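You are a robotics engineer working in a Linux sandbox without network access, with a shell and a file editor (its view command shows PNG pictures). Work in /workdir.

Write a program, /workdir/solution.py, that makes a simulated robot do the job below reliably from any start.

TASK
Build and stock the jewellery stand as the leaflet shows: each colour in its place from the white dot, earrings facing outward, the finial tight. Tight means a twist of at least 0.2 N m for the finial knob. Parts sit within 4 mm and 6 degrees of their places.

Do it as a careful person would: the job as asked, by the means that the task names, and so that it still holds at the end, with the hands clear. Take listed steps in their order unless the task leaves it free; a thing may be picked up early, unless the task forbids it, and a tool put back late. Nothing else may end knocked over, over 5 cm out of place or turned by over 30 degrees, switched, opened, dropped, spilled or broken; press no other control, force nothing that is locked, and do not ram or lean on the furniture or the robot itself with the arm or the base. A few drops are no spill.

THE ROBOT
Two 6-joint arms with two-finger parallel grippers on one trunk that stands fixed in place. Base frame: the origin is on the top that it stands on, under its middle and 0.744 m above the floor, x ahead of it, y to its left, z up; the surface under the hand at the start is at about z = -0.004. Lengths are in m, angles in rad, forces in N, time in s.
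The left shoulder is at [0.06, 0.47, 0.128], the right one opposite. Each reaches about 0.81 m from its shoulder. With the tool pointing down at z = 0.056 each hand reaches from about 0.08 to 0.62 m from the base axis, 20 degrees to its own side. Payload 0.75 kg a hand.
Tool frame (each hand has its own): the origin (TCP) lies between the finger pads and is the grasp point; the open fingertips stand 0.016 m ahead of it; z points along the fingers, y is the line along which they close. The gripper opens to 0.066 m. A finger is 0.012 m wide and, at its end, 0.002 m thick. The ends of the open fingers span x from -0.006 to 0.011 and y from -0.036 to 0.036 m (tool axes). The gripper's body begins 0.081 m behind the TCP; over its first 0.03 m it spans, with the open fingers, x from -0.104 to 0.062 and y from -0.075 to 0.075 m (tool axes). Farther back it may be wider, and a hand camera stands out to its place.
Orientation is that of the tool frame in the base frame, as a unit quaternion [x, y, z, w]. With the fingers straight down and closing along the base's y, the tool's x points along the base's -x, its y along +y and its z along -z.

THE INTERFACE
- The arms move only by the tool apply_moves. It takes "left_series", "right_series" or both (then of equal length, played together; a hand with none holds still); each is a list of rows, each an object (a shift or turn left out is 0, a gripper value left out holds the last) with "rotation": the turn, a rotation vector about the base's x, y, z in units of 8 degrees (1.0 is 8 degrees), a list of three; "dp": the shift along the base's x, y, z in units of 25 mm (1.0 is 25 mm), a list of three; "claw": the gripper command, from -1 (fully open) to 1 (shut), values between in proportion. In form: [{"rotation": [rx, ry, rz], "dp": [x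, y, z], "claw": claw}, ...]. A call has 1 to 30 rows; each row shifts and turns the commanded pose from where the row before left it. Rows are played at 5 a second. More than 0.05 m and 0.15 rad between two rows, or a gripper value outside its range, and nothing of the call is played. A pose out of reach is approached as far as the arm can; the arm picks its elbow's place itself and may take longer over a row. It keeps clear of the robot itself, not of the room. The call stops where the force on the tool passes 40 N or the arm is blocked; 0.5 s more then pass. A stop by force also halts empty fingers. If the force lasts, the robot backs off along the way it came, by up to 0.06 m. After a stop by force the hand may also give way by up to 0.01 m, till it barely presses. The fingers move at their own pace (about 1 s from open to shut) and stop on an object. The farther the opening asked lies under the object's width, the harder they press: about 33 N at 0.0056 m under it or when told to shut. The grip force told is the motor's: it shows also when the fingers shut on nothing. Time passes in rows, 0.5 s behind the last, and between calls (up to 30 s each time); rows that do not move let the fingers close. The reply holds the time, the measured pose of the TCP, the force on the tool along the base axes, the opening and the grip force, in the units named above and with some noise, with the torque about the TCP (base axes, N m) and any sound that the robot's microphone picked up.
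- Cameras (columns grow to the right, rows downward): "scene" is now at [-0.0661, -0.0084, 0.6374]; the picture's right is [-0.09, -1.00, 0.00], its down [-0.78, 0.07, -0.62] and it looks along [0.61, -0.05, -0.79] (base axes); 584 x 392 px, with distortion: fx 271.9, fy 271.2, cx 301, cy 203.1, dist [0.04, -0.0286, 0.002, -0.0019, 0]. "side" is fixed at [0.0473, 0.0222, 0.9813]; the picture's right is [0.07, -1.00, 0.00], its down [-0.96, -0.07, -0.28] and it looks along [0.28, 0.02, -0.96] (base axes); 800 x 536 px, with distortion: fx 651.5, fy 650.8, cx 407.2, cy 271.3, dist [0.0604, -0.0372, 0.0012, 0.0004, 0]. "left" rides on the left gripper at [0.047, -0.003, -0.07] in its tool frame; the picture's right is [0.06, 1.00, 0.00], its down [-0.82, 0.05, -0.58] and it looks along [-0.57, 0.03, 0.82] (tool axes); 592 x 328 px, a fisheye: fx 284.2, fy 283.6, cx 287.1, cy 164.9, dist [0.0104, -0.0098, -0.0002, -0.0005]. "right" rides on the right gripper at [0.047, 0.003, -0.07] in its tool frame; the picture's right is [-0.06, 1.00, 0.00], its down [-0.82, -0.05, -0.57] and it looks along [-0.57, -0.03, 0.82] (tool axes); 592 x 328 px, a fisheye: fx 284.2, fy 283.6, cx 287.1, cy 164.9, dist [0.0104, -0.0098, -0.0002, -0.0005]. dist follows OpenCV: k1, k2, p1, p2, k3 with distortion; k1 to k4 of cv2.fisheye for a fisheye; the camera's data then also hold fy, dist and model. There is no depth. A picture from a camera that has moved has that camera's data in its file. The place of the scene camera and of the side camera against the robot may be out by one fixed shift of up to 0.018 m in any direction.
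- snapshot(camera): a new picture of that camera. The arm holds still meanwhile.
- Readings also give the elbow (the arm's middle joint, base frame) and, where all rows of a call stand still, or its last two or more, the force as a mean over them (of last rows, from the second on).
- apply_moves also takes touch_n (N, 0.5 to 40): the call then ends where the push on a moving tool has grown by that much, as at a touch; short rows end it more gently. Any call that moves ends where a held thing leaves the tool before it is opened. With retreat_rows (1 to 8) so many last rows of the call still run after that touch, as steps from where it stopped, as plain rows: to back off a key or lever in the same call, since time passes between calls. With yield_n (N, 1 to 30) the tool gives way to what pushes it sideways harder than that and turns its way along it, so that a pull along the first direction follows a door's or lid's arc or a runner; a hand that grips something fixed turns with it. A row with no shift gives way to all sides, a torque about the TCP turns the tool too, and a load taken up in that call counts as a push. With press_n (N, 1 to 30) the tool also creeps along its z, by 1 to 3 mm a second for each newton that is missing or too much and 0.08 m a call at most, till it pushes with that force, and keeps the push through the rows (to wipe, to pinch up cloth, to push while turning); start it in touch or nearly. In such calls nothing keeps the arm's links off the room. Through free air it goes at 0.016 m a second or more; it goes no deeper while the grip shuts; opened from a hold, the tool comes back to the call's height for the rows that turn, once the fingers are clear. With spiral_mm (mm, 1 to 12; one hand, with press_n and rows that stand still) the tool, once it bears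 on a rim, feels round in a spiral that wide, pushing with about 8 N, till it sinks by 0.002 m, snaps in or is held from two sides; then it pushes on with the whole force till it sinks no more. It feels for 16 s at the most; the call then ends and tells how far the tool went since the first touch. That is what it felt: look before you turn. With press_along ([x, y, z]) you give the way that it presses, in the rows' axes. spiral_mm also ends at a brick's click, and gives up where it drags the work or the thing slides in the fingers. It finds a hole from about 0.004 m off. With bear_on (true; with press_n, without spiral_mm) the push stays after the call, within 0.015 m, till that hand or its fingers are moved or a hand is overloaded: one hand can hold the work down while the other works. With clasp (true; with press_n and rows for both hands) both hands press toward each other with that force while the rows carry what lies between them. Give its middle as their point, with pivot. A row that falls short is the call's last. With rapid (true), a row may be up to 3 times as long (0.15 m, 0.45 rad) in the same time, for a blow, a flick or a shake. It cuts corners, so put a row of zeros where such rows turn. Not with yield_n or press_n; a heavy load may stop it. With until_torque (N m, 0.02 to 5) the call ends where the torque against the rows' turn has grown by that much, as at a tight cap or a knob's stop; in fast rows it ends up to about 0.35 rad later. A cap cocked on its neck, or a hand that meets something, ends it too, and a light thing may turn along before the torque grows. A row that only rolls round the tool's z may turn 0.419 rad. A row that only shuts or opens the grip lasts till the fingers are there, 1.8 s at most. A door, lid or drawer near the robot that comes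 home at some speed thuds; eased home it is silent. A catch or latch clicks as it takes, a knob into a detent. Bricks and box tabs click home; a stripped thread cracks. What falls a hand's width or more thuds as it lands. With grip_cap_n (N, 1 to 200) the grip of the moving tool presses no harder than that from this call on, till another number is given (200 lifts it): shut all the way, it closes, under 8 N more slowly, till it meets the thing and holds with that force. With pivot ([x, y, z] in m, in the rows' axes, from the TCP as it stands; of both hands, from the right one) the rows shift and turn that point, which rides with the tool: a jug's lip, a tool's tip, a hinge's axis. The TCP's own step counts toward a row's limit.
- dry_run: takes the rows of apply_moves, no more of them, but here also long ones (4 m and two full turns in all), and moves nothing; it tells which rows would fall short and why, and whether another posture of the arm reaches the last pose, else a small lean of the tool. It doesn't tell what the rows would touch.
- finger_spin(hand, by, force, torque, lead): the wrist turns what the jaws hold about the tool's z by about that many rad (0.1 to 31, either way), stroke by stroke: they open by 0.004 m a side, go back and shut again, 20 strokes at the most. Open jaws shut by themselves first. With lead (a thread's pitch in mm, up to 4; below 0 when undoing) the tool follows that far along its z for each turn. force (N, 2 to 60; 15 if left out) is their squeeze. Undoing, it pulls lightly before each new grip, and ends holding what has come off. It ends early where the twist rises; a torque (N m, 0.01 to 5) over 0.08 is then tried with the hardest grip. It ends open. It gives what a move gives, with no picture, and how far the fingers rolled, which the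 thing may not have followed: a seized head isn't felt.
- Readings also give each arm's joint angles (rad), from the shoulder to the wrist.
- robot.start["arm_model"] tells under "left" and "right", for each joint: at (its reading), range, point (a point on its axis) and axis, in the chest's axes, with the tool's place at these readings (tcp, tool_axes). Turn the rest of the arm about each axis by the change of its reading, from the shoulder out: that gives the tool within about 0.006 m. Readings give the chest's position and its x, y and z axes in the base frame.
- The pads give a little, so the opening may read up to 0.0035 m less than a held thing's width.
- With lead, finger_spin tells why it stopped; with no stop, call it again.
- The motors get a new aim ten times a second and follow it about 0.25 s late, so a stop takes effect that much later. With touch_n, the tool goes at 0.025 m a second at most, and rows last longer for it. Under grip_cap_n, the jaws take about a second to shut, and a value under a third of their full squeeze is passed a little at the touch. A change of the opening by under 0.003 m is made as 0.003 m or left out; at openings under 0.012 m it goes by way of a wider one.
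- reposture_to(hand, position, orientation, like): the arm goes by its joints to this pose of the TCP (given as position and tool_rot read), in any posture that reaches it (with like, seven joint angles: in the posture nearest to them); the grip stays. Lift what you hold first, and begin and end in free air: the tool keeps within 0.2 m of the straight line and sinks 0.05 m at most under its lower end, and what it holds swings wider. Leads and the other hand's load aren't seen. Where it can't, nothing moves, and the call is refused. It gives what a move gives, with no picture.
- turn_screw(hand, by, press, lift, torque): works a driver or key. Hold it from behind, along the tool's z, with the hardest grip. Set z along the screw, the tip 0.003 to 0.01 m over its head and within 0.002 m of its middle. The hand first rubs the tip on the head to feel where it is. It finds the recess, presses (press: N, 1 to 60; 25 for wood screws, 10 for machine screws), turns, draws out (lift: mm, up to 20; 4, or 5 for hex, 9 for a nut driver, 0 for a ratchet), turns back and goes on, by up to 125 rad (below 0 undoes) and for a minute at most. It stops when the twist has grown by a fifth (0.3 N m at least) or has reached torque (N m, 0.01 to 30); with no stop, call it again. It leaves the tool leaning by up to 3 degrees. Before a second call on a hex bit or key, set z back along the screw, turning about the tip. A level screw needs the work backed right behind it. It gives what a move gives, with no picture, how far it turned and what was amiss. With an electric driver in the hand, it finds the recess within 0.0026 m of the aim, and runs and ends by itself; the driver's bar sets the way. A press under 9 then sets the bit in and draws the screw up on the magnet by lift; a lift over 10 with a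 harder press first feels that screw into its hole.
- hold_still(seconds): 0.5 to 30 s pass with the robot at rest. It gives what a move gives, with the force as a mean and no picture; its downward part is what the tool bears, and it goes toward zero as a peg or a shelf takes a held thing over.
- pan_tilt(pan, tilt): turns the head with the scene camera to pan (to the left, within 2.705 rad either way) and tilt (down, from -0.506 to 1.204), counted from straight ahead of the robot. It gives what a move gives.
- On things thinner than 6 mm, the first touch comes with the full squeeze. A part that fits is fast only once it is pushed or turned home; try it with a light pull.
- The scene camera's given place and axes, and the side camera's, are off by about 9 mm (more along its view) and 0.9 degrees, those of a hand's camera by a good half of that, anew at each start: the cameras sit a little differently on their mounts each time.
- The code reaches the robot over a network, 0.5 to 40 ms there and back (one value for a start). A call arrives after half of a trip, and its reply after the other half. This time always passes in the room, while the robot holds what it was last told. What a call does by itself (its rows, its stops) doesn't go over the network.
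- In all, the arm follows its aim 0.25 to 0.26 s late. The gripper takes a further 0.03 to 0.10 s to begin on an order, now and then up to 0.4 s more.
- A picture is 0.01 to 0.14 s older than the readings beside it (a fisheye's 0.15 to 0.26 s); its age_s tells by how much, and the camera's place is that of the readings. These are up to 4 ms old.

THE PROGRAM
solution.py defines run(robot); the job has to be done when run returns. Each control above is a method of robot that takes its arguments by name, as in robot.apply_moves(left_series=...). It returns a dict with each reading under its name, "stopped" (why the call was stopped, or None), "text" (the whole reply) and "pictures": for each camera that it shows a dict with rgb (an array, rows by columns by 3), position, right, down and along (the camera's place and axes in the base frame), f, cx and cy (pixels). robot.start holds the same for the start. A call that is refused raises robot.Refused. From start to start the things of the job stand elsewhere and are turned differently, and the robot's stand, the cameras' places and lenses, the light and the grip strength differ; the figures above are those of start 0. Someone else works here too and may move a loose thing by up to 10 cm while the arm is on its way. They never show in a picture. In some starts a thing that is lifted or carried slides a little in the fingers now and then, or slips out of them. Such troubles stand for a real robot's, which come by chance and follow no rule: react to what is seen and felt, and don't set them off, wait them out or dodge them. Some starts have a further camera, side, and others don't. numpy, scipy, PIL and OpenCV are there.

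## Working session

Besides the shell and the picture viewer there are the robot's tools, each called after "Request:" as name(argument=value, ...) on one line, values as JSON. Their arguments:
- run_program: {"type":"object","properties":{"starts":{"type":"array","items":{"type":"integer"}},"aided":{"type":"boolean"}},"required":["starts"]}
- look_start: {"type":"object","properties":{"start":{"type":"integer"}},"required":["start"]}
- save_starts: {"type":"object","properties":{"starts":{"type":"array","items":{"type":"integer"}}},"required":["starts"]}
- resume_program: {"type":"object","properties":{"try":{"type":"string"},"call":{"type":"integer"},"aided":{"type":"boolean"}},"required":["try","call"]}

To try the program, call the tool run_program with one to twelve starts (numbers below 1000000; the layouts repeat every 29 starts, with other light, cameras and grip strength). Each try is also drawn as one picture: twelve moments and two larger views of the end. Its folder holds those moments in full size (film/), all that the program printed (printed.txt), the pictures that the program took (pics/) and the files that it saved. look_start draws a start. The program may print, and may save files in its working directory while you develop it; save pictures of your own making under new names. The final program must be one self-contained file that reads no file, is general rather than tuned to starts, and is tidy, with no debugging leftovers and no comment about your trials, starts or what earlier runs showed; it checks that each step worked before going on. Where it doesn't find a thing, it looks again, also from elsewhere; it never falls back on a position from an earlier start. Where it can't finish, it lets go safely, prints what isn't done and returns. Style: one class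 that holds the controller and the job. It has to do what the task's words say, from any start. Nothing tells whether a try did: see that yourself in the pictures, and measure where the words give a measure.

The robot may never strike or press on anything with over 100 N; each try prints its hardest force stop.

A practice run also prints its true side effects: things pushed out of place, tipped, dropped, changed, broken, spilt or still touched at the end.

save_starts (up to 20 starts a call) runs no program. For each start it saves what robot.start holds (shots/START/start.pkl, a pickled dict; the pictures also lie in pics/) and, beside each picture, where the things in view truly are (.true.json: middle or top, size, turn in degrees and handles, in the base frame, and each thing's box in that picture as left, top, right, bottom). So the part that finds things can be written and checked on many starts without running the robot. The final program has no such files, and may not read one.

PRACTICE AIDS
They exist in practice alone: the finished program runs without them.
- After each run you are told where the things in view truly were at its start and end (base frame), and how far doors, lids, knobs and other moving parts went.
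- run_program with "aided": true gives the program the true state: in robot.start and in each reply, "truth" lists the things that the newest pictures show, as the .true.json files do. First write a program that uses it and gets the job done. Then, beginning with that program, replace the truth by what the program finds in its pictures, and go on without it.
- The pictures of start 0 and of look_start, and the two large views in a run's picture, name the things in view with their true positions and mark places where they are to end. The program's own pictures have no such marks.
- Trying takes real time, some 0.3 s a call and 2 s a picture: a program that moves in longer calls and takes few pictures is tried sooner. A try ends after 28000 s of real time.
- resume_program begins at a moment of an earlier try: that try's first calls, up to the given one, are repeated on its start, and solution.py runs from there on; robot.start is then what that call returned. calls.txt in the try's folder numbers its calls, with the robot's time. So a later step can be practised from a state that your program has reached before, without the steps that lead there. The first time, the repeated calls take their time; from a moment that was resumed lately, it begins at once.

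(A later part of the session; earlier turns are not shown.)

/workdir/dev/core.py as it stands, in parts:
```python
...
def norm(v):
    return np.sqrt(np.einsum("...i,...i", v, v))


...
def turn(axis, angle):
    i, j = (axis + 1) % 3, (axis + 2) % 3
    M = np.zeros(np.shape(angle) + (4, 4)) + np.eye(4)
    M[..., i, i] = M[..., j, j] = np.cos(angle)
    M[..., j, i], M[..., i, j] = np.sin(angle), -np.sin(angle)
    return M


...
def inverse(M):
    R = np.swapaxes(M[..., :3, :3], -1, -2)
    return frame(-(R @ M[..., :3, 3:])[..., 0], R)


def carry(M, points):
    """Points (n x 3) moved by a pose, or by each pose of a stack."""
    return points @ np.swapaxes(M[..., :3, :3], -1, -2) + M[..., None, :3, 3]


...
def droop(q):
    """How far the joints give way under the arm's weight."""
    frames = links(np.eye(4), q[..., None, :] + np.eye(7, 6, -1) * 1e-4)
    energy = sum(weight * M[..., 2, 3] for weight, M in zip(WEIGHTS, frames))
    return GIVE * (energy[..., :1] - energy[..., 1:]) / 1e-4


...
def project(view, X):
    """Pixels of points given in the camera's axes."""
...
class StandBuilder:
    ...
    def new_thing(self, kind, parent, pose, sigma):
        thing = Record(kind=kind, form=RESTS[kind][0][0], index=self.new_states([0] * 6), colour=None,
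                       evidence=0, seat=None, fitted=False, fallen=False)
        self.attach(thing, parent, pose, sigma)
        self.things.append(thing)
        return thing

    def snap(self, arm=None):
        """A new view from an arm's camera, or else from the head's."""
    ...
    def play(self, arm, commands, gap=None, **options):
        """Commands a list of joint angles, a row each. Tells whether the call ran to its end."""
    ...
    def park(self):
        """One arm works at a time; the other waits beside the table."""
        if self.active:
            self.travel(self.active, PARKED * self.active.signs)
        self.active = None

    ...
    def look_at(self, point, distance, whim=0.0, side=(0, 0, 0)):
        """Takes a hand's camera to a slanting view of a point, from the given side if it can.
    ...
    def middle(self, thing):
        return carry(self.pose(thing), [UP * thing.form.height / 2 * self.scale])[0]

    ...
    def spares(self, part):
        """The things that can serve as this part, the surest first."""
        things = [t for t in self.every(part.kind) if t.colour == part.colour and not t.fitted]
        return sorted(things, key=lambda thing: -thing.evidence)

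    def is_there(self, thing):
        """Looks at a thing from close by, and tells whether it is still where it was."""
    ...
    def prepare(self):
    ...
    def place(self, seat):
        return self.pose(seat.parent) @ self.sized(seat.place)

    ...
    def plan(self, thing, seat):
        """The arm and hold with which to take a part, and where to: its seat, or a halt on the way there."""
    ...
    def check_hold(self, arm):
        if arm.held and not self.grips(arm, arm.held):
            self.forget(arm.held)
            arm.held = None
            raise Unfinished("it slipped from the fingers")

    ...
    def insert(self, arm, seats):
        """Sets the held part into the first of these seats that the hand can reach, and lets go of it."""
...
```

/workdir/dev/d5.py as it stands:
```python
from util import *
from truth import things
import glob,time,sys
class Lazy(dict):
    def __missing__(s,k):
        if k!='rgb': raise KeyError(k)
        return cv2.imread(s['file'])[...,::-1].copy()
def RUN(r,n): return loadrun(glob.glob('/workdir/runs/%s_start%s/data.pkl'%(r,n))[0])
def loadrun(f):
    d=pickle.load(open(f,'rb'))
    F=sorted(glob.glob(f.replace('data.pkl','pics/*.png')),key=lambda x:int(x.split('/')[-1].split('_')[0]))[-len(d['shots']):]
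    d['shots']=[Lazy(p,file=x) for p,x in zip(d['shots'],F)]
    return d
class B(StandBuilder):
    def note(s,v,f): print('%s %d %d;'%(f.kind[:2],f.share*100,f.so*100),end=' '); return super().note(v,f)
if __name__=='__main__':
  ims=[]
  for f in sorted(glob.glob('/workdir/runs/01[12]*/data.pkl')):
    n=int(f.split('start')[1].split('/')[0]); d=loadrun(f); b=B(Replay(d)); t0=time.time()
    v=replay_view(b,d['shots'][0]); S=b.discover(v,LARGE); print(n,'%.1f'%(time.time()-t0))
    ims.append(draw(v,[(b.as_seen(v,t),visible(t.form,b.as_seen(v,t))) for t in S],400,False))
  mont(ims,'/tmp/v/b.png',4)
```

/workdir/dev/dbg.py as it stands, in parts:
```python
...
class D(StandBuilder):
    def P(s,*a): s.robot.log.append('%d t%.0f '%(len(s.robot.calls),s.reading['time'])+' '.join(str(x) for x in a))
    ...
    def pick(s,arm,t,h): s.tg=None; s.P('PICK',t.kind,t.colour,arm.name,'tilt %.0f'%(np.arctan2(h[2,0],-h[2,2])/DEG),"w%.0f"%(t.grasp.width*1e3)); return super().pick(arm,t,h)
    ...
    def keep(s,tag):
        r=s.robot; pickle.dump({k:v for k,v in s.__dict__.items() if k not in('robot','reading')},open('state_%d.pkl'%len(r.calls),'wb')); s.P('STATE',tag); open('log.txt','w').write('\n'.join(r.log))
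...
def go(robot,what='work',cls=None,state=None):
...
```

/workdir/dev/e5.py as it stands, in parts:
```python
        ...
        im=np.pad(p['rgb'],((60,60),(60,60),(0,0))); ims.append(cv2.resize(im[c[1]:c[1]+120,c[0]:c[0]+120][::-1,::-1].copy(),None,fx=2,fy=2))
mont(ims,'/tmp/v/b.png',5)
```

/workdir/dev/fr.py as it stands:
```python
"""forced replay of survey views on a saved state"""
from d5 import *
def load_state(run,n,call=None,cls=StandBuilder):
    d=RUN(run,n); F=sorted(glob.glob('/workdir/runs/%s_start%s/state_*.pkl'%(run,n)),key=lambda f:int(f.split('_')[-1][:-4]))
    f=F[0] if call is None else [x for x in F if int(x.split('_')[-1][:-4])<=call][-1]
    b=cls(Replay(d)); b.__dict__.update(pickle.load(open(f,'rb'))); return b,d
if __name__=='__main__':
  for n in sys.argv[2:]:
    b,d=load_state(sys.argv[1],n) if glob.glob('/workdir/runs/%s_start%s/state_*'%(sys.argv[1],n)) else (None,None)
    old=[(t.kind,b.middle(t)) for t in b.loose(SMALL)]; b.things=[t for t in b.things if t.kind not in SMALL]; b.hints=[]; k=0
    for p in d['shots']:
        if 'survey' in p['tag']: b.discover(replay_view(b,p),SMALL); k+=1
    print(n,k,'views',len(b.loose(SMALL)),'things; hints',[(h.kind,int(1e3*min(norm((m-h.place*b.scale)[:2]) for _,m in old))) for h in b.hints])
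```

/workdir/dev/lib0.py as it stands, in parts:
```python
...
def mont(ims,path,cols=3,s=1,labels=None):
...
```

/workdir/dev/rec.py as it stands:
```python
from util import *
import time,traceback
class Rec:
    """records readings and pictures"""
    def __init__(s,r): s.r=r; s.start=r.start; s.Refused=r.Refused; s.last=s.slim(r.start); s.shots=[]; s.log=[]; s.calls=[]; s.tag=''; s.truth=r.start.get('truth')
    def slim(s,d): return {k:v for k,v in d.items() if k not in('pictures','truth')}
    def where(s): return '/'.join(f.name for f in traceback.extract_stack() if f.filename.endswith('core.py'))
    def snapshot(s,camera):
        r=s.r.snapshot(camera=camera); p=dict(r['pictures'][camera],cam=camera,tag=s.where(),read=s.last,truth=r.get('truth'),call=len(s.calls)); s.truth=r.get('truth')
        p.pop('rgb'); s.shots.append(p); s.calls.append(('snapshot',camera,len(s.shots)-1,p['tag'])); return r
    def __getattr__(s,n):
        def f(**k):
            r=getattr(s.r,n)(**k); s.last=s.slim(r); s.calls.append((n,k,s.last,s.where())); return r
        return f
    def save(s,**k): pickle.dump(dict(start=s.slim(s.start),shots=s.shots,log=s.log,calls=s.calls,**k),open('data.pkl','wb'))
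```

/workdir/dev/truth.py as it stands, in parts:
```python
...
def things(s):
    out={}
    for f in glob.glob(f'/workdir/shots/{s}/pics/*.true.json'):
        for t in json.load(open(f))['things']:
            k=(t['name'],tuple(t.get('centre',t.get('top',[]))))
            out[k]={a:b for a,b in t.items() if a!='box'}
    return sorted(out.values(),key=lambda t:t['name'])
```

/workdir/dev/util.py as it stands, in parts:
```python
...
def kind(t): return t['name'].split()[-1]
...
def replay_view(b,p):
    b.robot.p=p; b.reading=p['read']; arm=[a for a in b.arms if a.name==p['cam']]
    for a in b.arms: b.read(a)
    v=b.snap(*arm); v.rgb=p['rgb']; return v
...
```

```bash
cd /workdir/dev && cat > drop.py <<'P'
from dbg import *
class Drop(D):
    drop=False
    def follow(s,arm,path,*a,**k):
        if s.drop and arm.held and 'insert/above/travel' in s.robot.where():
            s.drop=False; f=np.random.default_rng(int(1e6*s.scale)+len(s.robot.calls)).uniform(.1,1); n=max(1,int((len(path)-3)*f)); C=[q-droop(q) for q in path]
            s.play(arm,C[:n]); s.P('DROP',arm.held.kind,arm.held.colour,'%.2f'%f,s.middle(arm.held))
            s.play(arm,C[n:n+2]+C[n+1:n+2],arm.opening+.012); s.at=s.middle(arm.held); s.check_hold(arm)
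        return super().follow(arm,path,*a,**k)
    def collect(s):
        s.prepare()
        for k in (0,3,4,5,6,7,8,12,16,17):
            p=PARTS[k]; th=s.spares(p)[0]
            try:
                post=s.new_thing('post',s.the('base'),s.place(s.seat(PARTS[6])),[0]*6); post.evidence=99
                tier=s.new_thing('tier',post,s.place(s.seat(PARTS[7])),[0]*6); tier.evidence=99
                seat=s.seat(p); s.things=s.things[:-2]
                s.is_there(th); arm,hold,tg=s.plan(th,seat); s.pick(arm,th,hold); s.drop=True; s.insert(arm,[tg])
            except Unfinished as e:
                s.P('TROUBLE',e)
                if 'slipped' not in str(e): print(p.name,e); continue
                s.keep('dropped '+p.name)
                for j in range(3):
                    with suppress(Unfinished): s.look_at(s.at*[1,1,0]+UP*.02,.24,side=turn(2,j*120*DEG+60*DEG)[:3,0])
                s.park(); s.snap()
P
cat > ../solution.py <<'P'
import os; os.environ['OPENBLAS_NUM_THREADS']='1'
import sys; sys.path.insert(0,'/workdir/dev')
from drop import *
def run(robot): go(robot,'collect',Drop)
P
```

```text
(no output)
```

Request:
run_program(starts=[60,61,65,70], aided=true)

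```text
start 60: the program ran to its end; ended at 742 s after 323 calls; force stops 0; side effects: none; picture: runs/024_start60/film.png
truly, at the start (base frame, m): jewellery stand base middle [0.274, -0.031, 0.005], turned -92.0 degrees; stand post middle [0.356, 0.156, 0.088], turned 163.0 degrees; ring tier middle [0.377, 0.273, 0.022], turned 178.0 degrees; header sign middle [0.132, -0.215, 0.005], turned -50.0 degrees; ring cone middle [0.449, -0.246, 0.016], turned -127.0 degrees; resin ring middle [0.138, -0.325, -0.003], turned -31.0 degrees; ring cone middle [0.391, -0.328, 0.016], turned -110.0 degrees; resin ring middle [0.514, -0.262, -0.003], turned 121.0 degrees; ring cone middle [0.221, -0.255, 0.016], turned -20.0 degrees; resin ring middle [0.238, -0.435, -0.003], turned -2.0 degrees; ring cone middle [0.216, -0.305, 0.016], turned 53.0 degrees; resin ring middle [0.238, -0.367, -0.003], turned 68.0 degrees; drop earring card middle [0.25, 0.247, 0.025], turned -79.0 degrees; drop earring card middle [0.218, 0.171, 0.025], turned -79.0 degrees; drop earring card middle [0.192, 0.306, 0.025], turned -79.0 degrees; drop earring card middle [0.263, 0.18, 0.025], turned -79.0 degrees
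truly, at the end (base frame, m): jewellery stand base middle [0.274, -0.031, 0.005], turned -92.0 degrees; stand post middle [0.391, 0.015, 0.018], turned 164.0 degrees; ring tier middle [0.377, 0.272, 0.022], turned 178.0 degrees; header sign middle [0.27, -0.049, 0.027], turned -57.0 degrees; ring cone middle [0.449, -0.246, 0.016], turned -127.0 degrees; resin ring middle [0.138, -0.325, -0.003], turned -31.0 degrees; ring cone middle [0.391, -0.328, 0.016], turned -110.0 degrees; resin ring middle [0.514, -0.262, -0.003], turned 121.0 degrees; ring cone middle [0.221, -0.255, 0.016], turned -20.0 degrees; resin ring middle [0.238, -0.435, -0.003], turned -2.0 degrees; ring cone middle [0.293, -0.171, 0.016], turned 115.0 degrees; resin ring middle [0.168, -0.397, -0.003], turned 67.0 degrees; drop earring card middle [0.252, 0.248, 0.025], turned -79.0 degrees; drop earring card middle [0.199, 0.105, -0.004], turned -144.0 degrees; drop earring card middle [0.249, 0.24, 0.039], turned -77.0 degrees; drop earring card middle [0.251, 0.099, -0.005], turned -25.0 degrees
red card the fingers missed it
yellow ring it is not where it was seen
fitted 0 cpu 70

start 61: the program ran to its end; ended at 635 s after 283 calls; force stops 0; side effects: none; picture: runs/024_start61/film.png
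truly, at the start (base frame, m): jewellery stand base middle [0.332, 0.002, 0.008], turned -94.0 degrees; stand post middle [0.231, -0.178, 0.092], turned 129.0 degrees; ring tier middle [0.437, 0.266, 0.025], turned -39.0 degrees; header sign middle [0.465, -0.01, 0.007], turned -107.0 degrees; ring cone middle [0.197, -0.081, 0.019], turned 8.0 degrees; resin ring middle [0.137, -0.106, 0.0], turned 21.0 degrees; ring cone middle [0.533, -0.196, 0.019], turned -87.0 degrees; resin ring middle [0.579, -0.285, 0.0], turned -85.0 degrees; ring cone middle [0.292, -0.175, 0.019], turned -154.0 degrees; resin ring middle [0.388, -0.398, 0.0], turned 68.0 degrees; ring cone middle [0.312, -0.344, 0.019], turned 80.0 degrees; resin ring middle [0.219, -0.126, 0.0], turned -19.0 degrees; drop earring card middle [0.26, 0.259, 0.029], turned -111.0 degrees; drop earring card middle [0.192, 0.211, 0.029], turned -111.0 degrees; drop earring card middle [0.241, 0.341, 0.029], turned -111.0 degrees; drop earring card middle [0.235, 0.195, 0.029], turned -111.0 degrees
truly, at the end (base frame, m): jewellery stand base middle [0.332, 0.002, 0.008], turned -94.0 degrees; stand post middle [0.113, -0.149, 0.01], turned -37.0 degrees; ring tier middle [0.437, 0.266, 0.025], turned -39.0 degrees; header sign middle [0.461, 0.063, 0.007], turned -104.0 degrees; ring cone middle [0.192, -0.03, 0.005], turned 6.0 degrees; resin ring middle [0.127, -0.098, 0.0], turned 23.0 degrees; ring cone middle [0.452, -0.077, 0.005], turned -112.0 degrees; resin ring middle [0.579, -0.285, 0.0], turned -85.0 degrees; ring cone middle [0.346, -0.124, 0.005], turned 97.0 degrees; resin ring middle [0.388, -0.398, 0.0], turned 68.0 degrees; ring cone middle [0.312, -0.344, 0.019], turned 80.0 degrees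; resin ring middle [0.153, -0.066, 0.0], turned -39.0 degrees; drop earring card middle [0.25, 0.088, -0.003], turned -49.0 degrees; drop earring card middle [0.226, 0.02, 0.01], turned -26.0 degrees; drop earring card middle [0.378, -0.001, 0.021], turned -68.0 degrees; drop earring card middle [0.336, 0.036, 0.021], turned 82.0 degrees
yellow ring it is not where it was seen
sign it is not where it was seen
fitted 0 cpu 50

start 65: the program ran to its end; ended at 704 s after 312 calls; force stops 0; side effects: none; picture: runs/024_start65/film.png
truly, at the start (base frame, m): jewellery stand base middle [0.29, 0.062, 0.012], turned 180.0 degrees; stand post middle [0.531, -0.346, 0.096], turned 175.0 degrees; ring tier middle [0.41, 0.27, 0.029], turned 103.0 degrees; header sign middle [0.475, 0.049, 0.012], turned 113.0 degrees; ring cone middle [0.261, -0.13, 0.023], turned 26.0 degrees; resin ring middle [0.309, -0.093, 0.004], turned 161.0 degrees; ring cone middle [0.432, -0.06, 0.023], turned -44.0 degrees; resin ring middle [0.533, -0.102, 0.004], turned 26.0 degrees; ring cone middle [0.2, -0.115, 0.023], turned -91.0 degrees; resin ring middle [0.233, -0.227, 0.004], turned 26.0 degrees; ring cone middle [0.49, -0.288, 0.023], turned -64.0 degrees; resin ring middle [0.633, -0.192, 0.004], turned -7.0 degrees; drop earring card middle [0.297, 0.34, 0.033], turned -86.0 degrees; drop earring card middle [0.256, 0.267, 0.033], turned -86.0 degrees; drop earring card middle [0.246, 0.406, 0.033], turned -86.0 degrees; drop earring card middle [0.302, 0.271, 0.033], turned -86.0 degrees
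truly, at the end (base frame, m): jewellery stand base middle [0.29, 0.062, 0.012], turned 180.0 degrees; stand post middle [0.336, -0.107, 0.015], turned -13.0 degrees; ring tier middle [0.289, 0.065, 0.052], turned 23.0 degrees; header sign middle [0.456, 0.043, 0.012], turned 120.0 degrees; ring cone middle [0.297, -0.022, 0.047], turned -3.0 degrees; resin ring middle [0.329, -0.131, 0.004], turned -160.0 degrees; ring cone middle [0.432, -0.06, 0.023], turned -44.0 degrees; resin ring middle [0.533, -0.102, 0.004], turned 26.0 degrees; ring cone middle [0.2, -0.115, 0.023], turned -91.0 degrees; resin ring middle [0.235, -0.241, 0.004], turned 29.0 degrees; ring cone middle [0.49, -0.288, 0.023], turned -64.0 degrees; resin ring middle [0.568, -0.122, 0.011], turned 10.0 degrees; drop earring card middle [0.274, 0.307, 0.02], turned -58.0 degrees; drop earring card middle [0.216, 0.151, 0.014], turned -92.0 degrees; drop earring card middle [0.186, 0.023, 0.016], turned -42.0 degrees; drop earring card middle [0.301, 0.176, 0.017], turned -25.0 degrees
fitted 0 cpu 47

start 70: the program ran to its end; ended at 815 s after 344 calls; force stops 0; side effects: none; picture: runs/024_start70/film.png
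truly, at the start (base frame, m): jewellery stand base middle [0.252, 0.073, 0.011], turned 99.0 degrees; stand post middle [0.341, -0.251, 0.092], turned 103.0 degrees; ring tier middle [0.429, 0.316, 0.027], turned -74.0 degrees; header sign middle [0.472, 0.133, 0.01], turned -95.0 degrees; ring cone middle [0.506, -0.284, 0.022], turned 30.0 degrees; resin ring middle [0.338, -0.066, 0.003], turned 55.0 degrees; ring cone middle [0.322, -0.053, 0.022], turned 12.0 degrees; resin ring middle [0.28, -0.168, 0.003], turned -17.0 degrees; ring cone middle [0.554, -0.157, 0.022], turned -2.0 degrees; resin ring middle [0.569, -0.198, 0.003], turned -133.0 degrees; ring cone middle [0.241, -0.086, 0.022], turned 114.0 degrees; resin ring middle [0.406, 0.016, 0.003], turned 153.0 degrees; drop earring card middle [0.265, 0.348, 0.031], turned -58.0 degrees; drop earring card middle [0.263, 0.268, 0.031], turned -58.0 degrees; drop earring card middle [0.192, 0.382, 0.031], turned -58.0 degrees; drop earring card middle [0.301, 0.291, 0.031], turned -58.0 degrees
truly, at the end (base frame, m): jewellery stand base middle [0.252, 0.073, 0.011], turned 99.0 degrees; stand post middle [0.193, 0.104, 0.035], turned 39.0 degrees; ring tier middle [0.419, 0.28, 0.027], turned -105.0 degrees; header sign middle [0.395, 0.14, 0.011], turned -143.0 degrees; ring cone middle [0.418, -0.099, 0.044], turned 49.0 degrees; resin ring middle [0.338, -0.066, 0.003], turned 55.0 degrees; ring cone middle [0.322, -0.053, 0.022], turned 12.0 degrees; resin ring middle [0.28, -0.168, 0.003], turned -17.0 degrees; ring cone middle [0.554, -0.157, 0.022], turned -2.0 degrees; resin ring middle [0.569, -0.198, 0.003], turned -133.0 degrees; ring cone middle [0.241, -0.086, 0.022], turned 114.0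 degrees; resin ring middle [0.422, -0.035, 0.003], turned 154.0 degrees; drop earring card middle [0.276, 0.273, 0.019], turned -32.0 degrees; drop earring card middle [0.347, 0.147, 0.001], turned -171.0 degrees; drop earring card middle [0.2, 0.264, 0.001], turned -51.0 degrees; drop earring card middle [0.257, 0.186, 0.013], turned -30.0 degrees
yellow ring it is not where it was seen
fitted 0 cpu 70
```

```bash
cd /workdir/dev && cat > m1.py <<'P'
"""drop data"""
import os; os.environ['OPENBLAS_NUM_THREADS']='1'
from fr import *
def drops(run='024',starts=(60,61,65,70)):
    for n in starts:
        d=RUN(run,n)
        for l in d['log']:
            if 'STATE dropped' in l:
                c=int(l.split()[0]); yield n,c,l.split('dropped ')[1]
def case(n,c,run='024'):
    b,d=load_state(run,n,c); S=[p for p in d['shots'] if p['call']>=c][:4]
    return b,[replay_view(b,p) for p in S],S
if __name__=='__main__':
    ims=[]
    for n,c,name in drops():
        if ('card' in name)!=(sys.argv[1]=='card'): continue
        b,V,S=case(n,c); print(n,c,name,b.at)
        for v in V[:1]:
            u=project(v,carry(inverse(b.eye(v)),[b.at*[1,1,0]]))[0].astype(int); im=np.pad(v.rgb,((200,200),(200,200),(0,0)))[u[1]+80:u[1]+320,u[0]+60:u[0]+340]
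            ims.append(np.ascontiguousarray(im[::-1,::-1]))
    mont(ims,'/tmp/v/b.png',5)
P
python m1.py card
```

```text
60 130 green card [0.27 0.06 0.13]
60 153 yellow card [0.27 0.2  0.16]
60 176 orange card [0.24 0.01 0.09]
61 98 green card [0.33 0.01 0.12]
61 120 yellow card [ 0.33 -0.06  0.11]
61 142 orange card [ 0.27 -0.    0.09]
61 165 red card [0.29 0.06 0.08]
65 100 green card [0.31 0.14 0.13]
65 122 yellow card [0.23 0.06 0.09]
65 143 orange card [0.26 0.11 0.12]
65 164 red card [0.32 0.31 0.11]
70 146 green card [0.25 0.14 0.11]
70 170 yellow card [0.25 0.25 0.15]
70 196 orange card [0.31 0.15 0.09]
70 217 red card [0.3  0.27 0.09]
```

View /tmp/v/b.png

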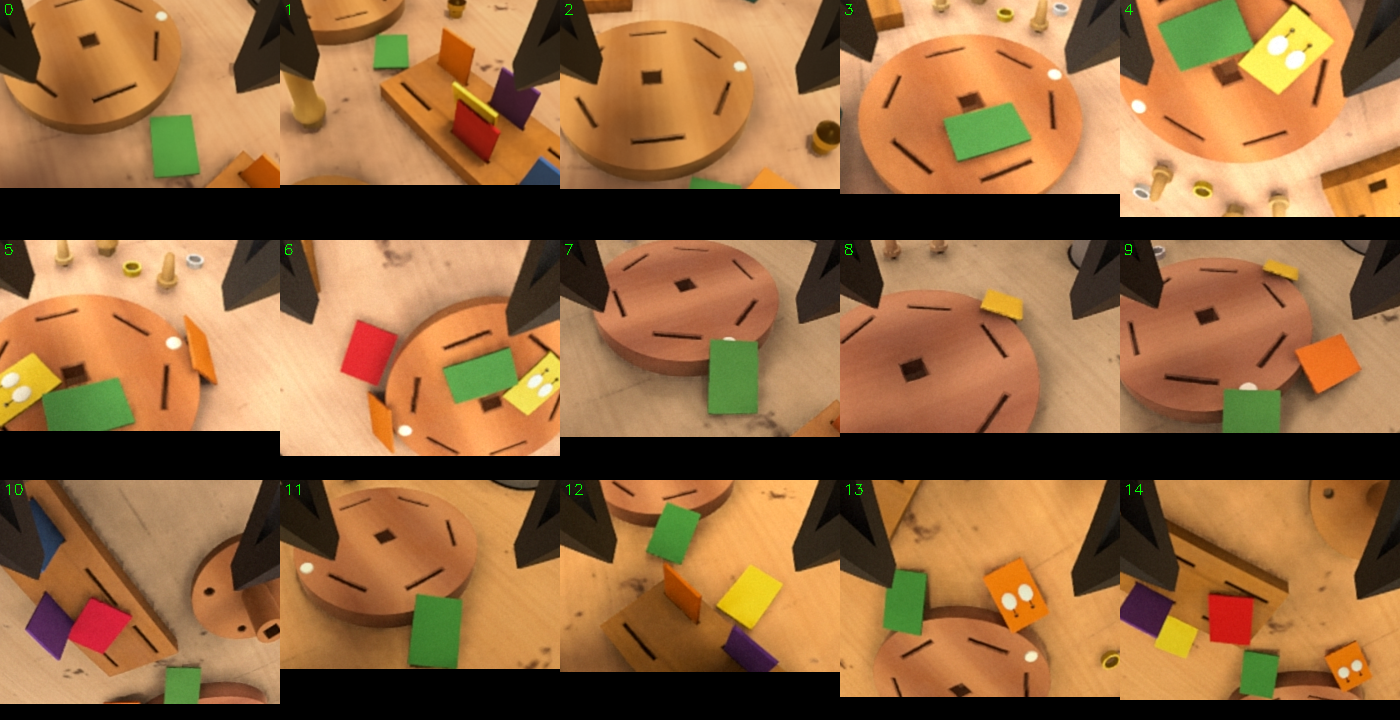

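```bash
cd /workdir/dev && cat > /tmp/t.py <<'P'
from m1 import *
ims=[]
for n,c,name in drops():
    b,V,S=case(n,c); T0=things(n%29)
    k=name.split()[-1]
    T=[t for t in S[3]['truth'] if kind(t)==k]
    if k=='card':
        T=[t for t in T if t['tilt']>6]
    T.sort(key=lambda t:norm((t['centre']-b.at)[:2]))
    print(n,c,name,b.at,[(t['centre'],t['tilt'],t['foot_top_z']) for t in T[:1]])
    if (n,c) in ((60,130),(61,98),(61,120),(70,170)):
        for v in V[:3]:
            u=project(v,carry(inverse(b.eye(v)),[T[0]['centre']]))[0].astype(int); im=np.pad(v.rgb,((200,200),(200,200),(0,0)))[u[1]+145:u[1]+255,u[0]+145:u[0]+255]
            ims.append(cv2.resize(np.ascontiguousarray(im[::-1,::-1]),None,fx=2,fy=2,interpolation=cv2.INTER_CUBIC))
mont(ims,'/tmp/v/b.png',6)
P
PYTHONPATH=. python /tmp/t.py
```

```text
Traceback (most recent call last):
  File "/tmp/t.py", line 1, in <module>
    from m1 import *
  File "/workdir/dev/m1.py", line 3, in <module>
    from fr import *
  File "/workdir/dev/fr.py", line 2, in <module>
    from d5 import *
  File "/workdir/dev/d5.py", line 1, in <module>
    from util import *
  File "/workdir/dev/util.py", line 1, in <module>
    import pickle,core
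  File "/workdir/dev/core.py", line 11, in <module>
    import cv2
ModuleNotFoundError: No module named 'cv2'
```

View /tmp/v/b.png

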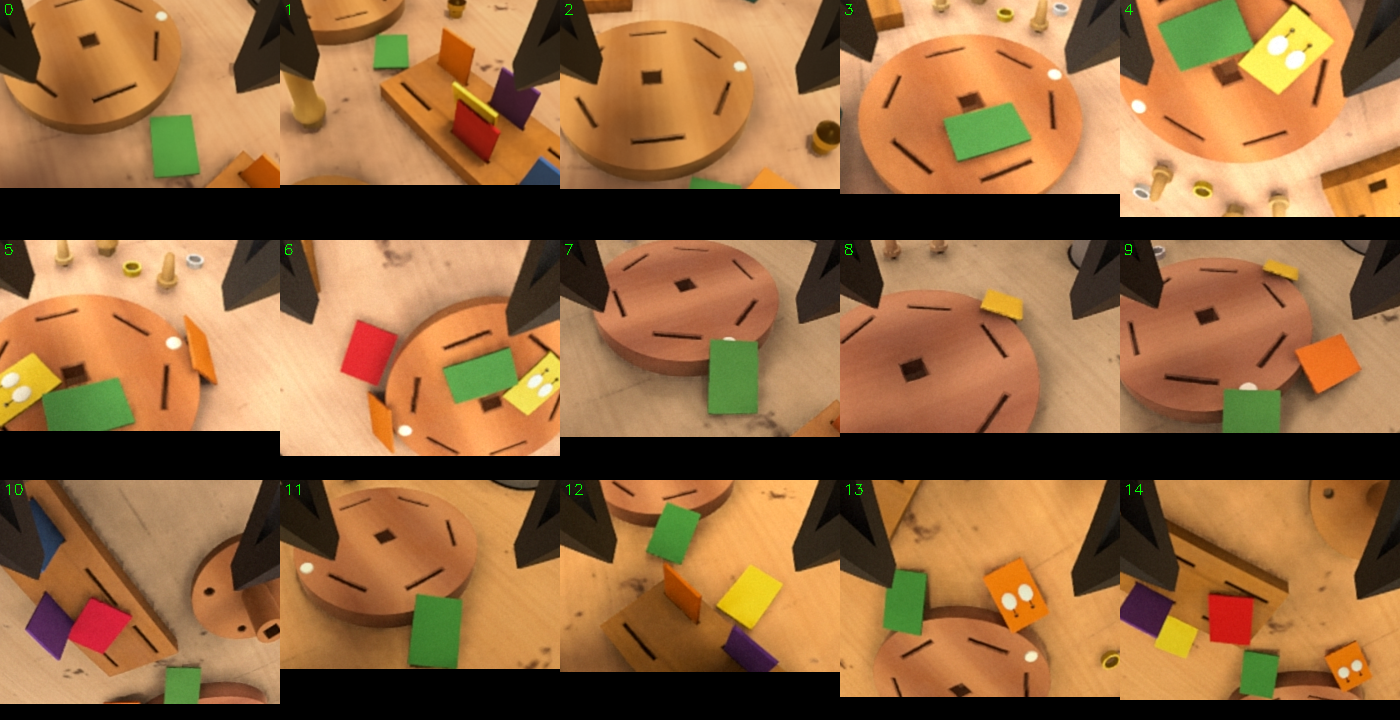

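```bash
cd /workdir/dev && cp /tmp/t.py t.py && python t.py
```

```text
60 130 green card [0.27 0.06 0.13] [([0.251, 0.099, -0.005], 90, [-0.008, -0.003])]
60 153 yellow card [0.27 0.2  0.16] [([0.248, 0.24, 0.038], 15, [0.01, 0.066])]
60 176 orange card [0.24 0.01 0.09] [([0.251, 0.099, -0.005], 90, [-0.008, -0.003])]
60 215 post [ 0.25 -0.03  0.17] [([0.391, 0.015, 0.018], 103, [-0.022, 0.057])]
60 234 tier [ 0.25 -0.03  0.17] [([0.377, 0.272, 0.022], 0, [-0.008, 0.051])]
60 257 cone [ 0.31 -0.14  0.14] [([0.293, -0.171, 0.016], 0, [-0.008, 0.04])]
60 291 sign [ 0.28 -0.04  0.21] [([0.27, -0.049, 0.027], 0, [0.015, 0.04])]
60 313 finial [0.24 0.02 0.13] []
61 98 green card [0.33 0.01 0.12] [([0.336, 0.036, 0.021], 90, [0.018, 0.023])]
61 120 yellow card [ 0.33 -0.06  0.11] [([0.378, -0.001, 0.021], 90, [0.018, 0.023])]
61 142 orange card [ 0.27 -0.    0.09] [([0.226, 0.02, 0.01], 90, [-0.005, 0.026])]
61 165 red card [0.29 0.06 0.08] [([0.25, 0.088, -0.003], 90, [-0.005, 0.0])]
61 187 post [ 0.27 -0.1   0.16] [([0.113, -0.149, 0.01], 90, [-0.012, 0.032])]
61 210 tier [ 0.27 -0.1   0.16] [([0.437, 0.266, 0.025], 0, [-0.005, 0.055])]
61 236 cone [ 0.49 -0.11  0.1 ] [([0.472, -0.086, 0.005], 103, [-0.017, 0.027])]
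61 273 finial [ 0.45 -0.03  0.12] []
65 100 green card [0.31 0.14 0.13] [([0.301, 0.175, 0.017], 61, [-0.001, 0.034])]
65 122 yellow card [0.23 0.06 0.09] [([0.186, 0.023, 0.016], 115, [-0.001, 0.033])]
65 143 orange card [0.26 0.11 0.12] [([0.216, 0.151, 0.014], 104, [-0.001, 0.03])]
65 164 red card [0.32 0.31 0.11] [([0.274, 0.307, 0.02], 90, [0.018, 0.023])]
65 186 post [ 0.39 -0.02  0.21] [([0.324, -0.085, 0.015], 90, [-0.004, 0.034])]
65 208 tier [0.25 0.04 0.23] [([0.289, 0.065, 0.052], 0, [0.022, 0.082])]
65 230 cone [0.3  0.01 0.16] [([0.297, -0.022, 0.047], 0, [0.022, 0.071])]
65 254 yellow ring [ 0.52 -0.07  0.08] [([0.533, -0.102, 0.004], 0, [-0.001, 0.009])]
65 277 sign [0.42 0.03 0.09] [([0.456, 0.043, 0.012], 0, [-0.001, 0.024])]
65 302 finial [0.32 0.02 0.21] []
70 146 green card [0.25 0.14 0.11] [([0.257, 0.186, 0.013], 69, [-0.002, 0.028])]
70 170 yellow card [0.25 0.25 0.15] [([0.2, 0.264, 0.001], 90, [-0.002, 0.003])]
70 196 orange card [0.31 0.15 0.09] [([0.347, 0.147, 0.011], 72, [-0.002, 0.024])]
70 217 red card [0.3  0.27 0.09] [([0.276, 0.273, 0.019], 90, [0.016, 0.021])]
70 238 post [0.22 0.06 0.21] [([0.193, 0.104, 0.035], 90, [0.015, 0.055])]
70 260 tier [0.41 0.26 0.09] [([0.419, 0.28, 0.027], 0, [-0.002, 0.056])]
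70 282 cone [ 0.37 -0.05  0.14] [([0.322, -0.053, 0.022], 0, [-0.002, 0.045])]
70 310 sign [0.41 0.09 0.08] [([0.395, 0.14, 0.011], 79, [-0.002, 0.024])]
70 334 finial [0.34 0.03 0.21] []
```

View /tmp/v/b.png

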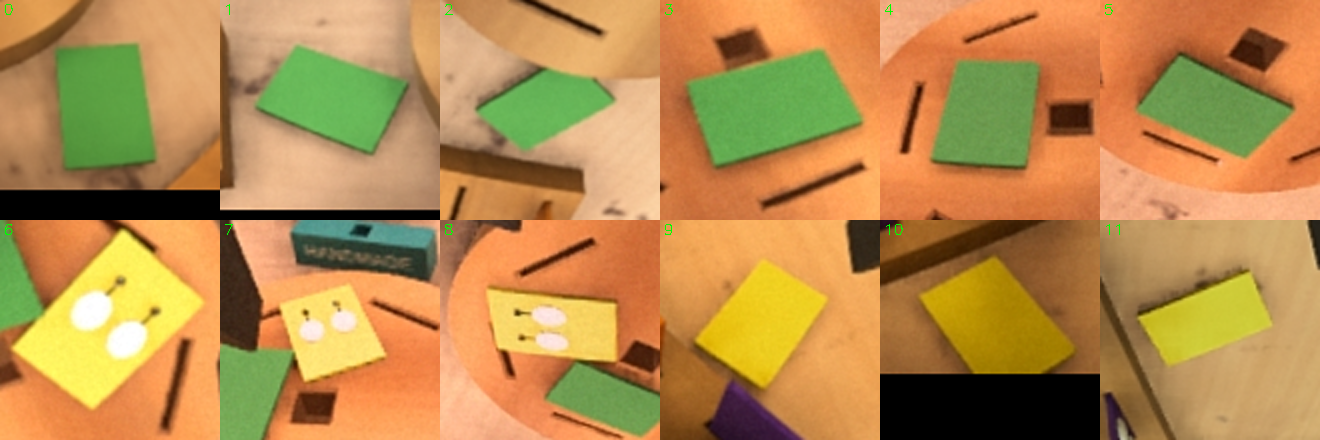

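```bash
cd /workdir/dev && cat > t.py <<'P'
from m1 import *
ims=[]
for n in (60,61,65,70):
    d=RUN('024',n); ims.append(cv2.resize(d['shots'][-1]['rgb'][110:370,110:500],None,fx=1.8,fy=1.8,interpolation=cv2.INTER_CUBIC))
mont(ims,'/tmp/v/b.png',2)
P
python t.py; grep -h -B12 "TROUBLE it is not where" ../runs/024_start60/log.txt | cut -c1-150 | tail -30; grep -h -B8 "TROUBLE it is not where" ../runs/024_start70/log.txt ../runs/024_start61/log.txt | cut -c1-150;  grep -h -B12 "STATE dropped tier" ../runs/024_start60/log.txt | cut -c1-150
```

```text
252 t585   settle  [-0.3 -0.6  0.1] F [ 3.  3. -1.] o27.0 
253 t585   see cone 0.71 len420 sur0.8  [-0.  -0.   0.3  0.  -0.   0. ] #101
254 t586   fingers 12.8 33.1
255 t589   above  [ 1.6  0.5 -0.4] F [-0.  1. -4.] o12.8 
256 t591 DROP cone None 0.51 [ 0.3  -0.17  0.13]
257 t592 TEXT ['heard: thud']
257 t592 FORGET cone None [ 0.31 -0.14  0.14]
257 t592 TROUBLE it slipped from the fingers
257 t592 STATE dropped cone
273 t633 PICK ring yellow right tilt -0 w23
275 t640   see ring 0.03/0.08 len544 sur0.5 BAD [0. 0. 0. 0. 0. 0.] #109
276 t641   above  [-0.8 -0.2  0.5] F [ 1.  1. -3.] o35.0 
276 t641 TROUBLE it is not where it was seen
280 t678   above  [-0.1 -0.3 -2.2] F [-1. -0. -4.] o12.6 
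281 t680 DROP cone None 0.63 [ 0.42 -0.1   0.12]
282 t681 FORGET cone None [ 0.37 -0.05  0.14]
282 t681 TROUBLE it slipped from the fingers
282 t681 STATE dropped cone
294 t714 PICK ring yellow left tilt -0 w23
296 t722   see ring 0.10/0.11 len458 sur0.2 BAD [0. 0. 0. 0. 0. 0.] #111
297 t723   above  [ 0.  -0.3  0. ] F [ 1. -1.  2.] o35.2 
297 t723 TROUBLE it is not where it was seen
--
234 t521   above  [-0.5 -0.5 -6.1] F [-0. -0. -3.] o13.1 
235 t522 DROP cone None 0.14 [ 0.52 -0.17  0.07]
236 t523 FORGET cone None [ 0.49 -0.11  0.1 ]
236 t523 TROUBLE it slipped from the fingers
236 t523 STATE dropped cone
252 t566 PICK ring yellow right tilt 20 w23
254 t574   see ring 0.18/0.19 len429 sur1.1 BAD [0. 0. 0. 0. 0. 0.] #95
255 t575   above  [-0.2 -0.4 -0.4] F [-0. -1. -2.] o36.0 
255 t575 TROUBLE it is not where it was seen
257 t578   see sign 0.92/0.93 len335 sur1.3  [ 0.5 -1.6 -0.7 -0.   0.1  1.2] #96
257 t578 PICK sign None right tilt -20 w22
259 t581   see sign 0.11/0.38 len467 sur0.2 BAD [0. 0. 0. 0. 0. 0.] #97
260 t582   above  [ 0.1 -0.1  0.3] F [-1. -1.  1.] o34.0 
260 t582 TROUBLE it is not where it was seen
215 t505 STATE dropped post
226 t533   see tier 0.88/0.87 len620 sur0.7  [-0.9 -0.5  0.  -0.   0.  -0.3] #90
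226 t533 PICK tier None left tilt -20 w26
228 t537   see tier 0.81/0.81 len765 sur1.4  [ 0.4 -0.4  0.5 -0.   0.  -0.2] #91
229 t539   settle  [-0.2  0.4  0.6] F [ 0. -1.  2.] o37.7 
230 t539   see tier 0.79/0.79 len765 sur0.9  [-0.  -0.1  0.2 -0.   0.   0.1] #92
231 t541   settle  [0.2 0.4 0.9] F [ 0. -1.  2.] o37.7 
232 t541   see tier 0.75 len819 sur0.7  [-0.1 -0.  -0.1 -0.   0.  -0. ] #93
233 t542   fingers 23.6 33.1
234 t545 TEXT ['stopped in row 10 (left hand): the held thing left the tool; the commanded pose is now the measured one']
234 t545 FORGET tier None [0.38 0.27 0.05]
234 t545 TROUBLE it slipped from the fingers
234 t545 STATE dropped tier
```

View /tmp/v/b.png

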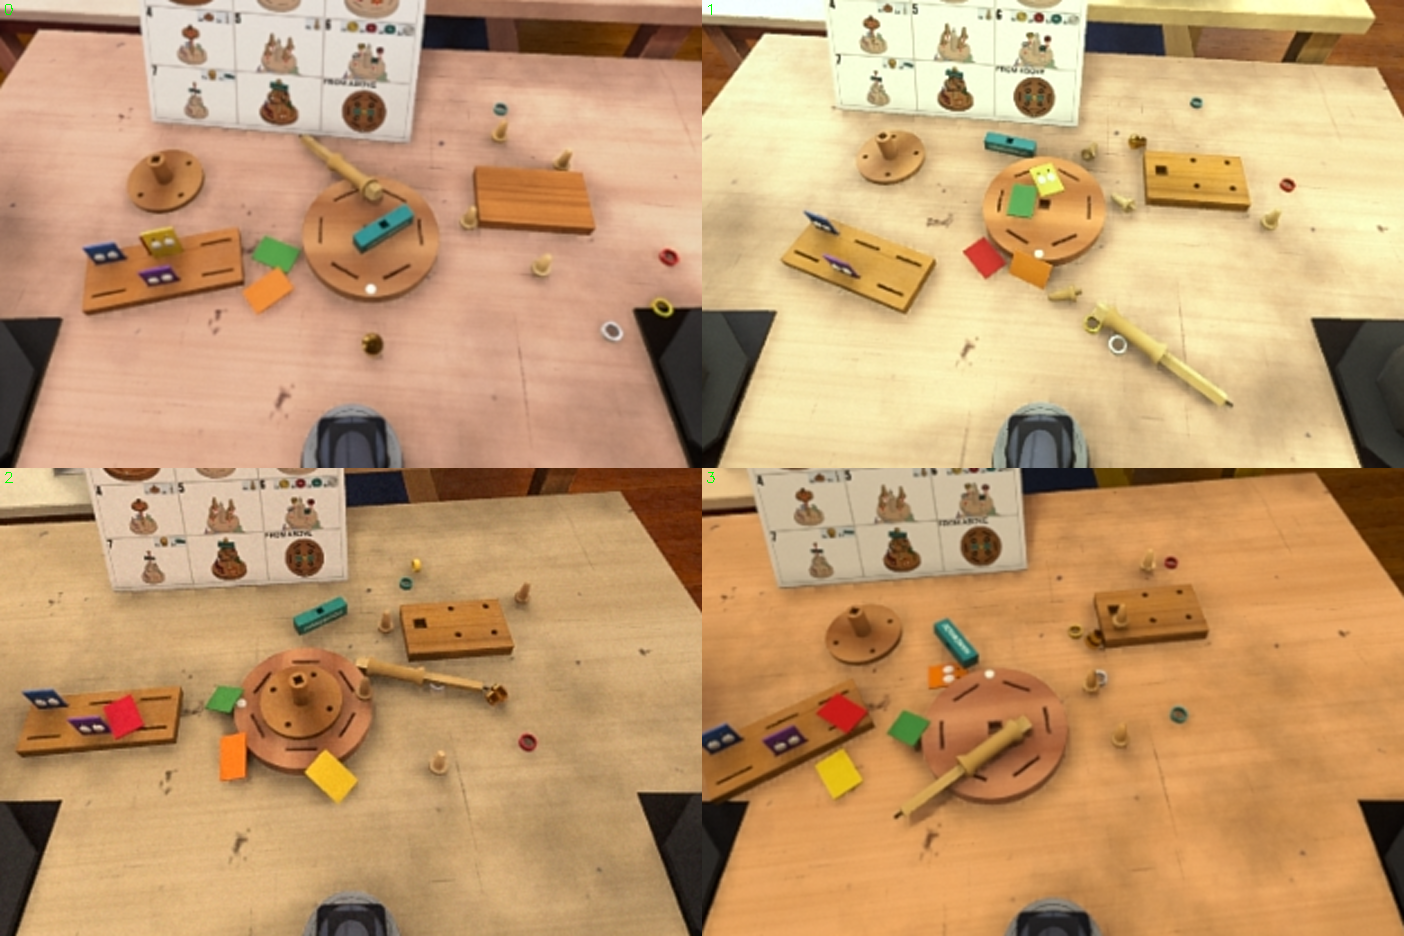

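```bash
cd /workdir/dev && grep -h -B8 "STATE dropped tier" ../runs/024_start61/log.txt | cut -c1-150; grep -l "left the tool" ../runs/*/log.txt; cat > t.py <<'P'
from m1 import *
for n,c in ((60,234),(61,210),(65,207),(70,259)):
    d=RUN('024',n)
    for k in range(c-3,c):
        x=d['calls'][k]
        if x[0]=='apply_moves': print(n,k,len(x[1]['left_series']),x[2]['time'],x[2]['left_position'],x[2]['left_opening'],x[2]['left_gripper_force'],x[2]['left_wrist_force'],x[2]['stopped'])
P
python t.py; grep -h "fingers" ../runs/024_start60/log.txt | awk '{print $4,$5}' | tr '\n' ';'; grep -c MOVED ../runs/02[234]*/log.txt
```

```text
205 t470   settle  [-0.5 -0.1  0. ] F [-2.  0. -1.] o37.8 
206 t470   see tier 0.82/0.81 len845 sur0.5  [-0.  -0.1  0.   0.   0.  -0.1] #78
207 t472   settle  [0.3 0.2 0.2] F [1. 0. 3.] o37.8 
208 t472   see tier 0.79 len889 sur1.2  [-0.   0.1  0.2  0.   0.   0. ] #79
209 t473   fingers 24.2 23.5
210 t475 TEXT ['stopped in row 7 (left hand): the held thing left the tool; the commanded pose is now the measured one']
210 t475 FORGET tier None [0.43 0.26 0.06]
210 t475 TROUBLE it slipped from the fingers
210 t475 STATE dropped tier
../runs/022_start32/log.txt
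../runs/024_start60/log.txt
../runs/024_start61/log.txt
60 232 1 541.7 [0.3733, 0.2703, 0.0511] 0.0236 33.1 [-3.2, 0.5, 6.4] None
60 233 10 544.6 [0.3742, 0.2696, 0.0812] 0.0 25.8 [-0.4, -1.7, 1.4] stopped in row 10 (left hand): the held thing left the tool; the commanded pose is now the measured one
61 208 1 473.0 [0.4348, 0.2643, 0.0507] 0.0242 23.5 [1.4, 1.1, 4.9] None
61 209 10 475.3 [0.4352, 0.2643, 0.081] 0.0 18.0 [0.7, -0.4, 0.3] stopped in row 7 (left hand): the held thing left the tool; the commanded pose is now the measured one
65 204 1 477.0 [0.4097, 0.2757, 0.0583] 0.0241 32.7 [1.6, -0.5, 4.3] None
65 205 10 479.5 [0.4093, 0.2758, 0.0891] 0.0241 32.9 [-0.5, 1.4, -4.3] None
65 206 11 482.4 [0.292, 0.0699, 0.2378] 0.0241 32.9 [-2.7, 4.9, -2.6] None
70 256 1 637.5 [0.4332, 0.3172, 0.0556] 0.0233 29.1 [1.7, 0.2, 3.3] None
70 257 10 640.0 [0.4336, 0.3174, 0.0847] 0.0233 29.3 [0.0, -0.4, -3.9] None
70 258 4 641.4 [0.4206, 0.2803, 0.1044] 0.0233 29.0 [-0.8, 0.6, -3.6] None
2.6 32.6;it slipped;2.6 33.2;it slipped;2.6 32.9;it slipped;8.7 32.8;21.6 0.2;the fingers;10.2 33.0;it slipped;23.6 33.1;it slipped;12.8 33.1;it slipped;19.7 32.6;it slipped;24.5 32.5;it slipped;../runs/022_start30/log.txt:0
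../runs/022_start32/log.txt:0
../runs/022_start34/log.txt:6
../runs/022_start37/log.txt:6
../runs/022_start39/log.txt:2
../runs/022_start49/log.txt:10
../runs/022_start52/log.txt:4
../runs/022_start56/log.txt:10
../runs/023_start34/log.txt:10
../runs/023_start37/log.txt:8
../runs/023_start49/log.txt:2
../runs/023_start56/log.txt:16
../runs/024_start60/log.txt:3
../runs/024_start61/log.txt:0
../runs/024_start65/log.txt:1
../runs/024_start70/log.txt:0
```

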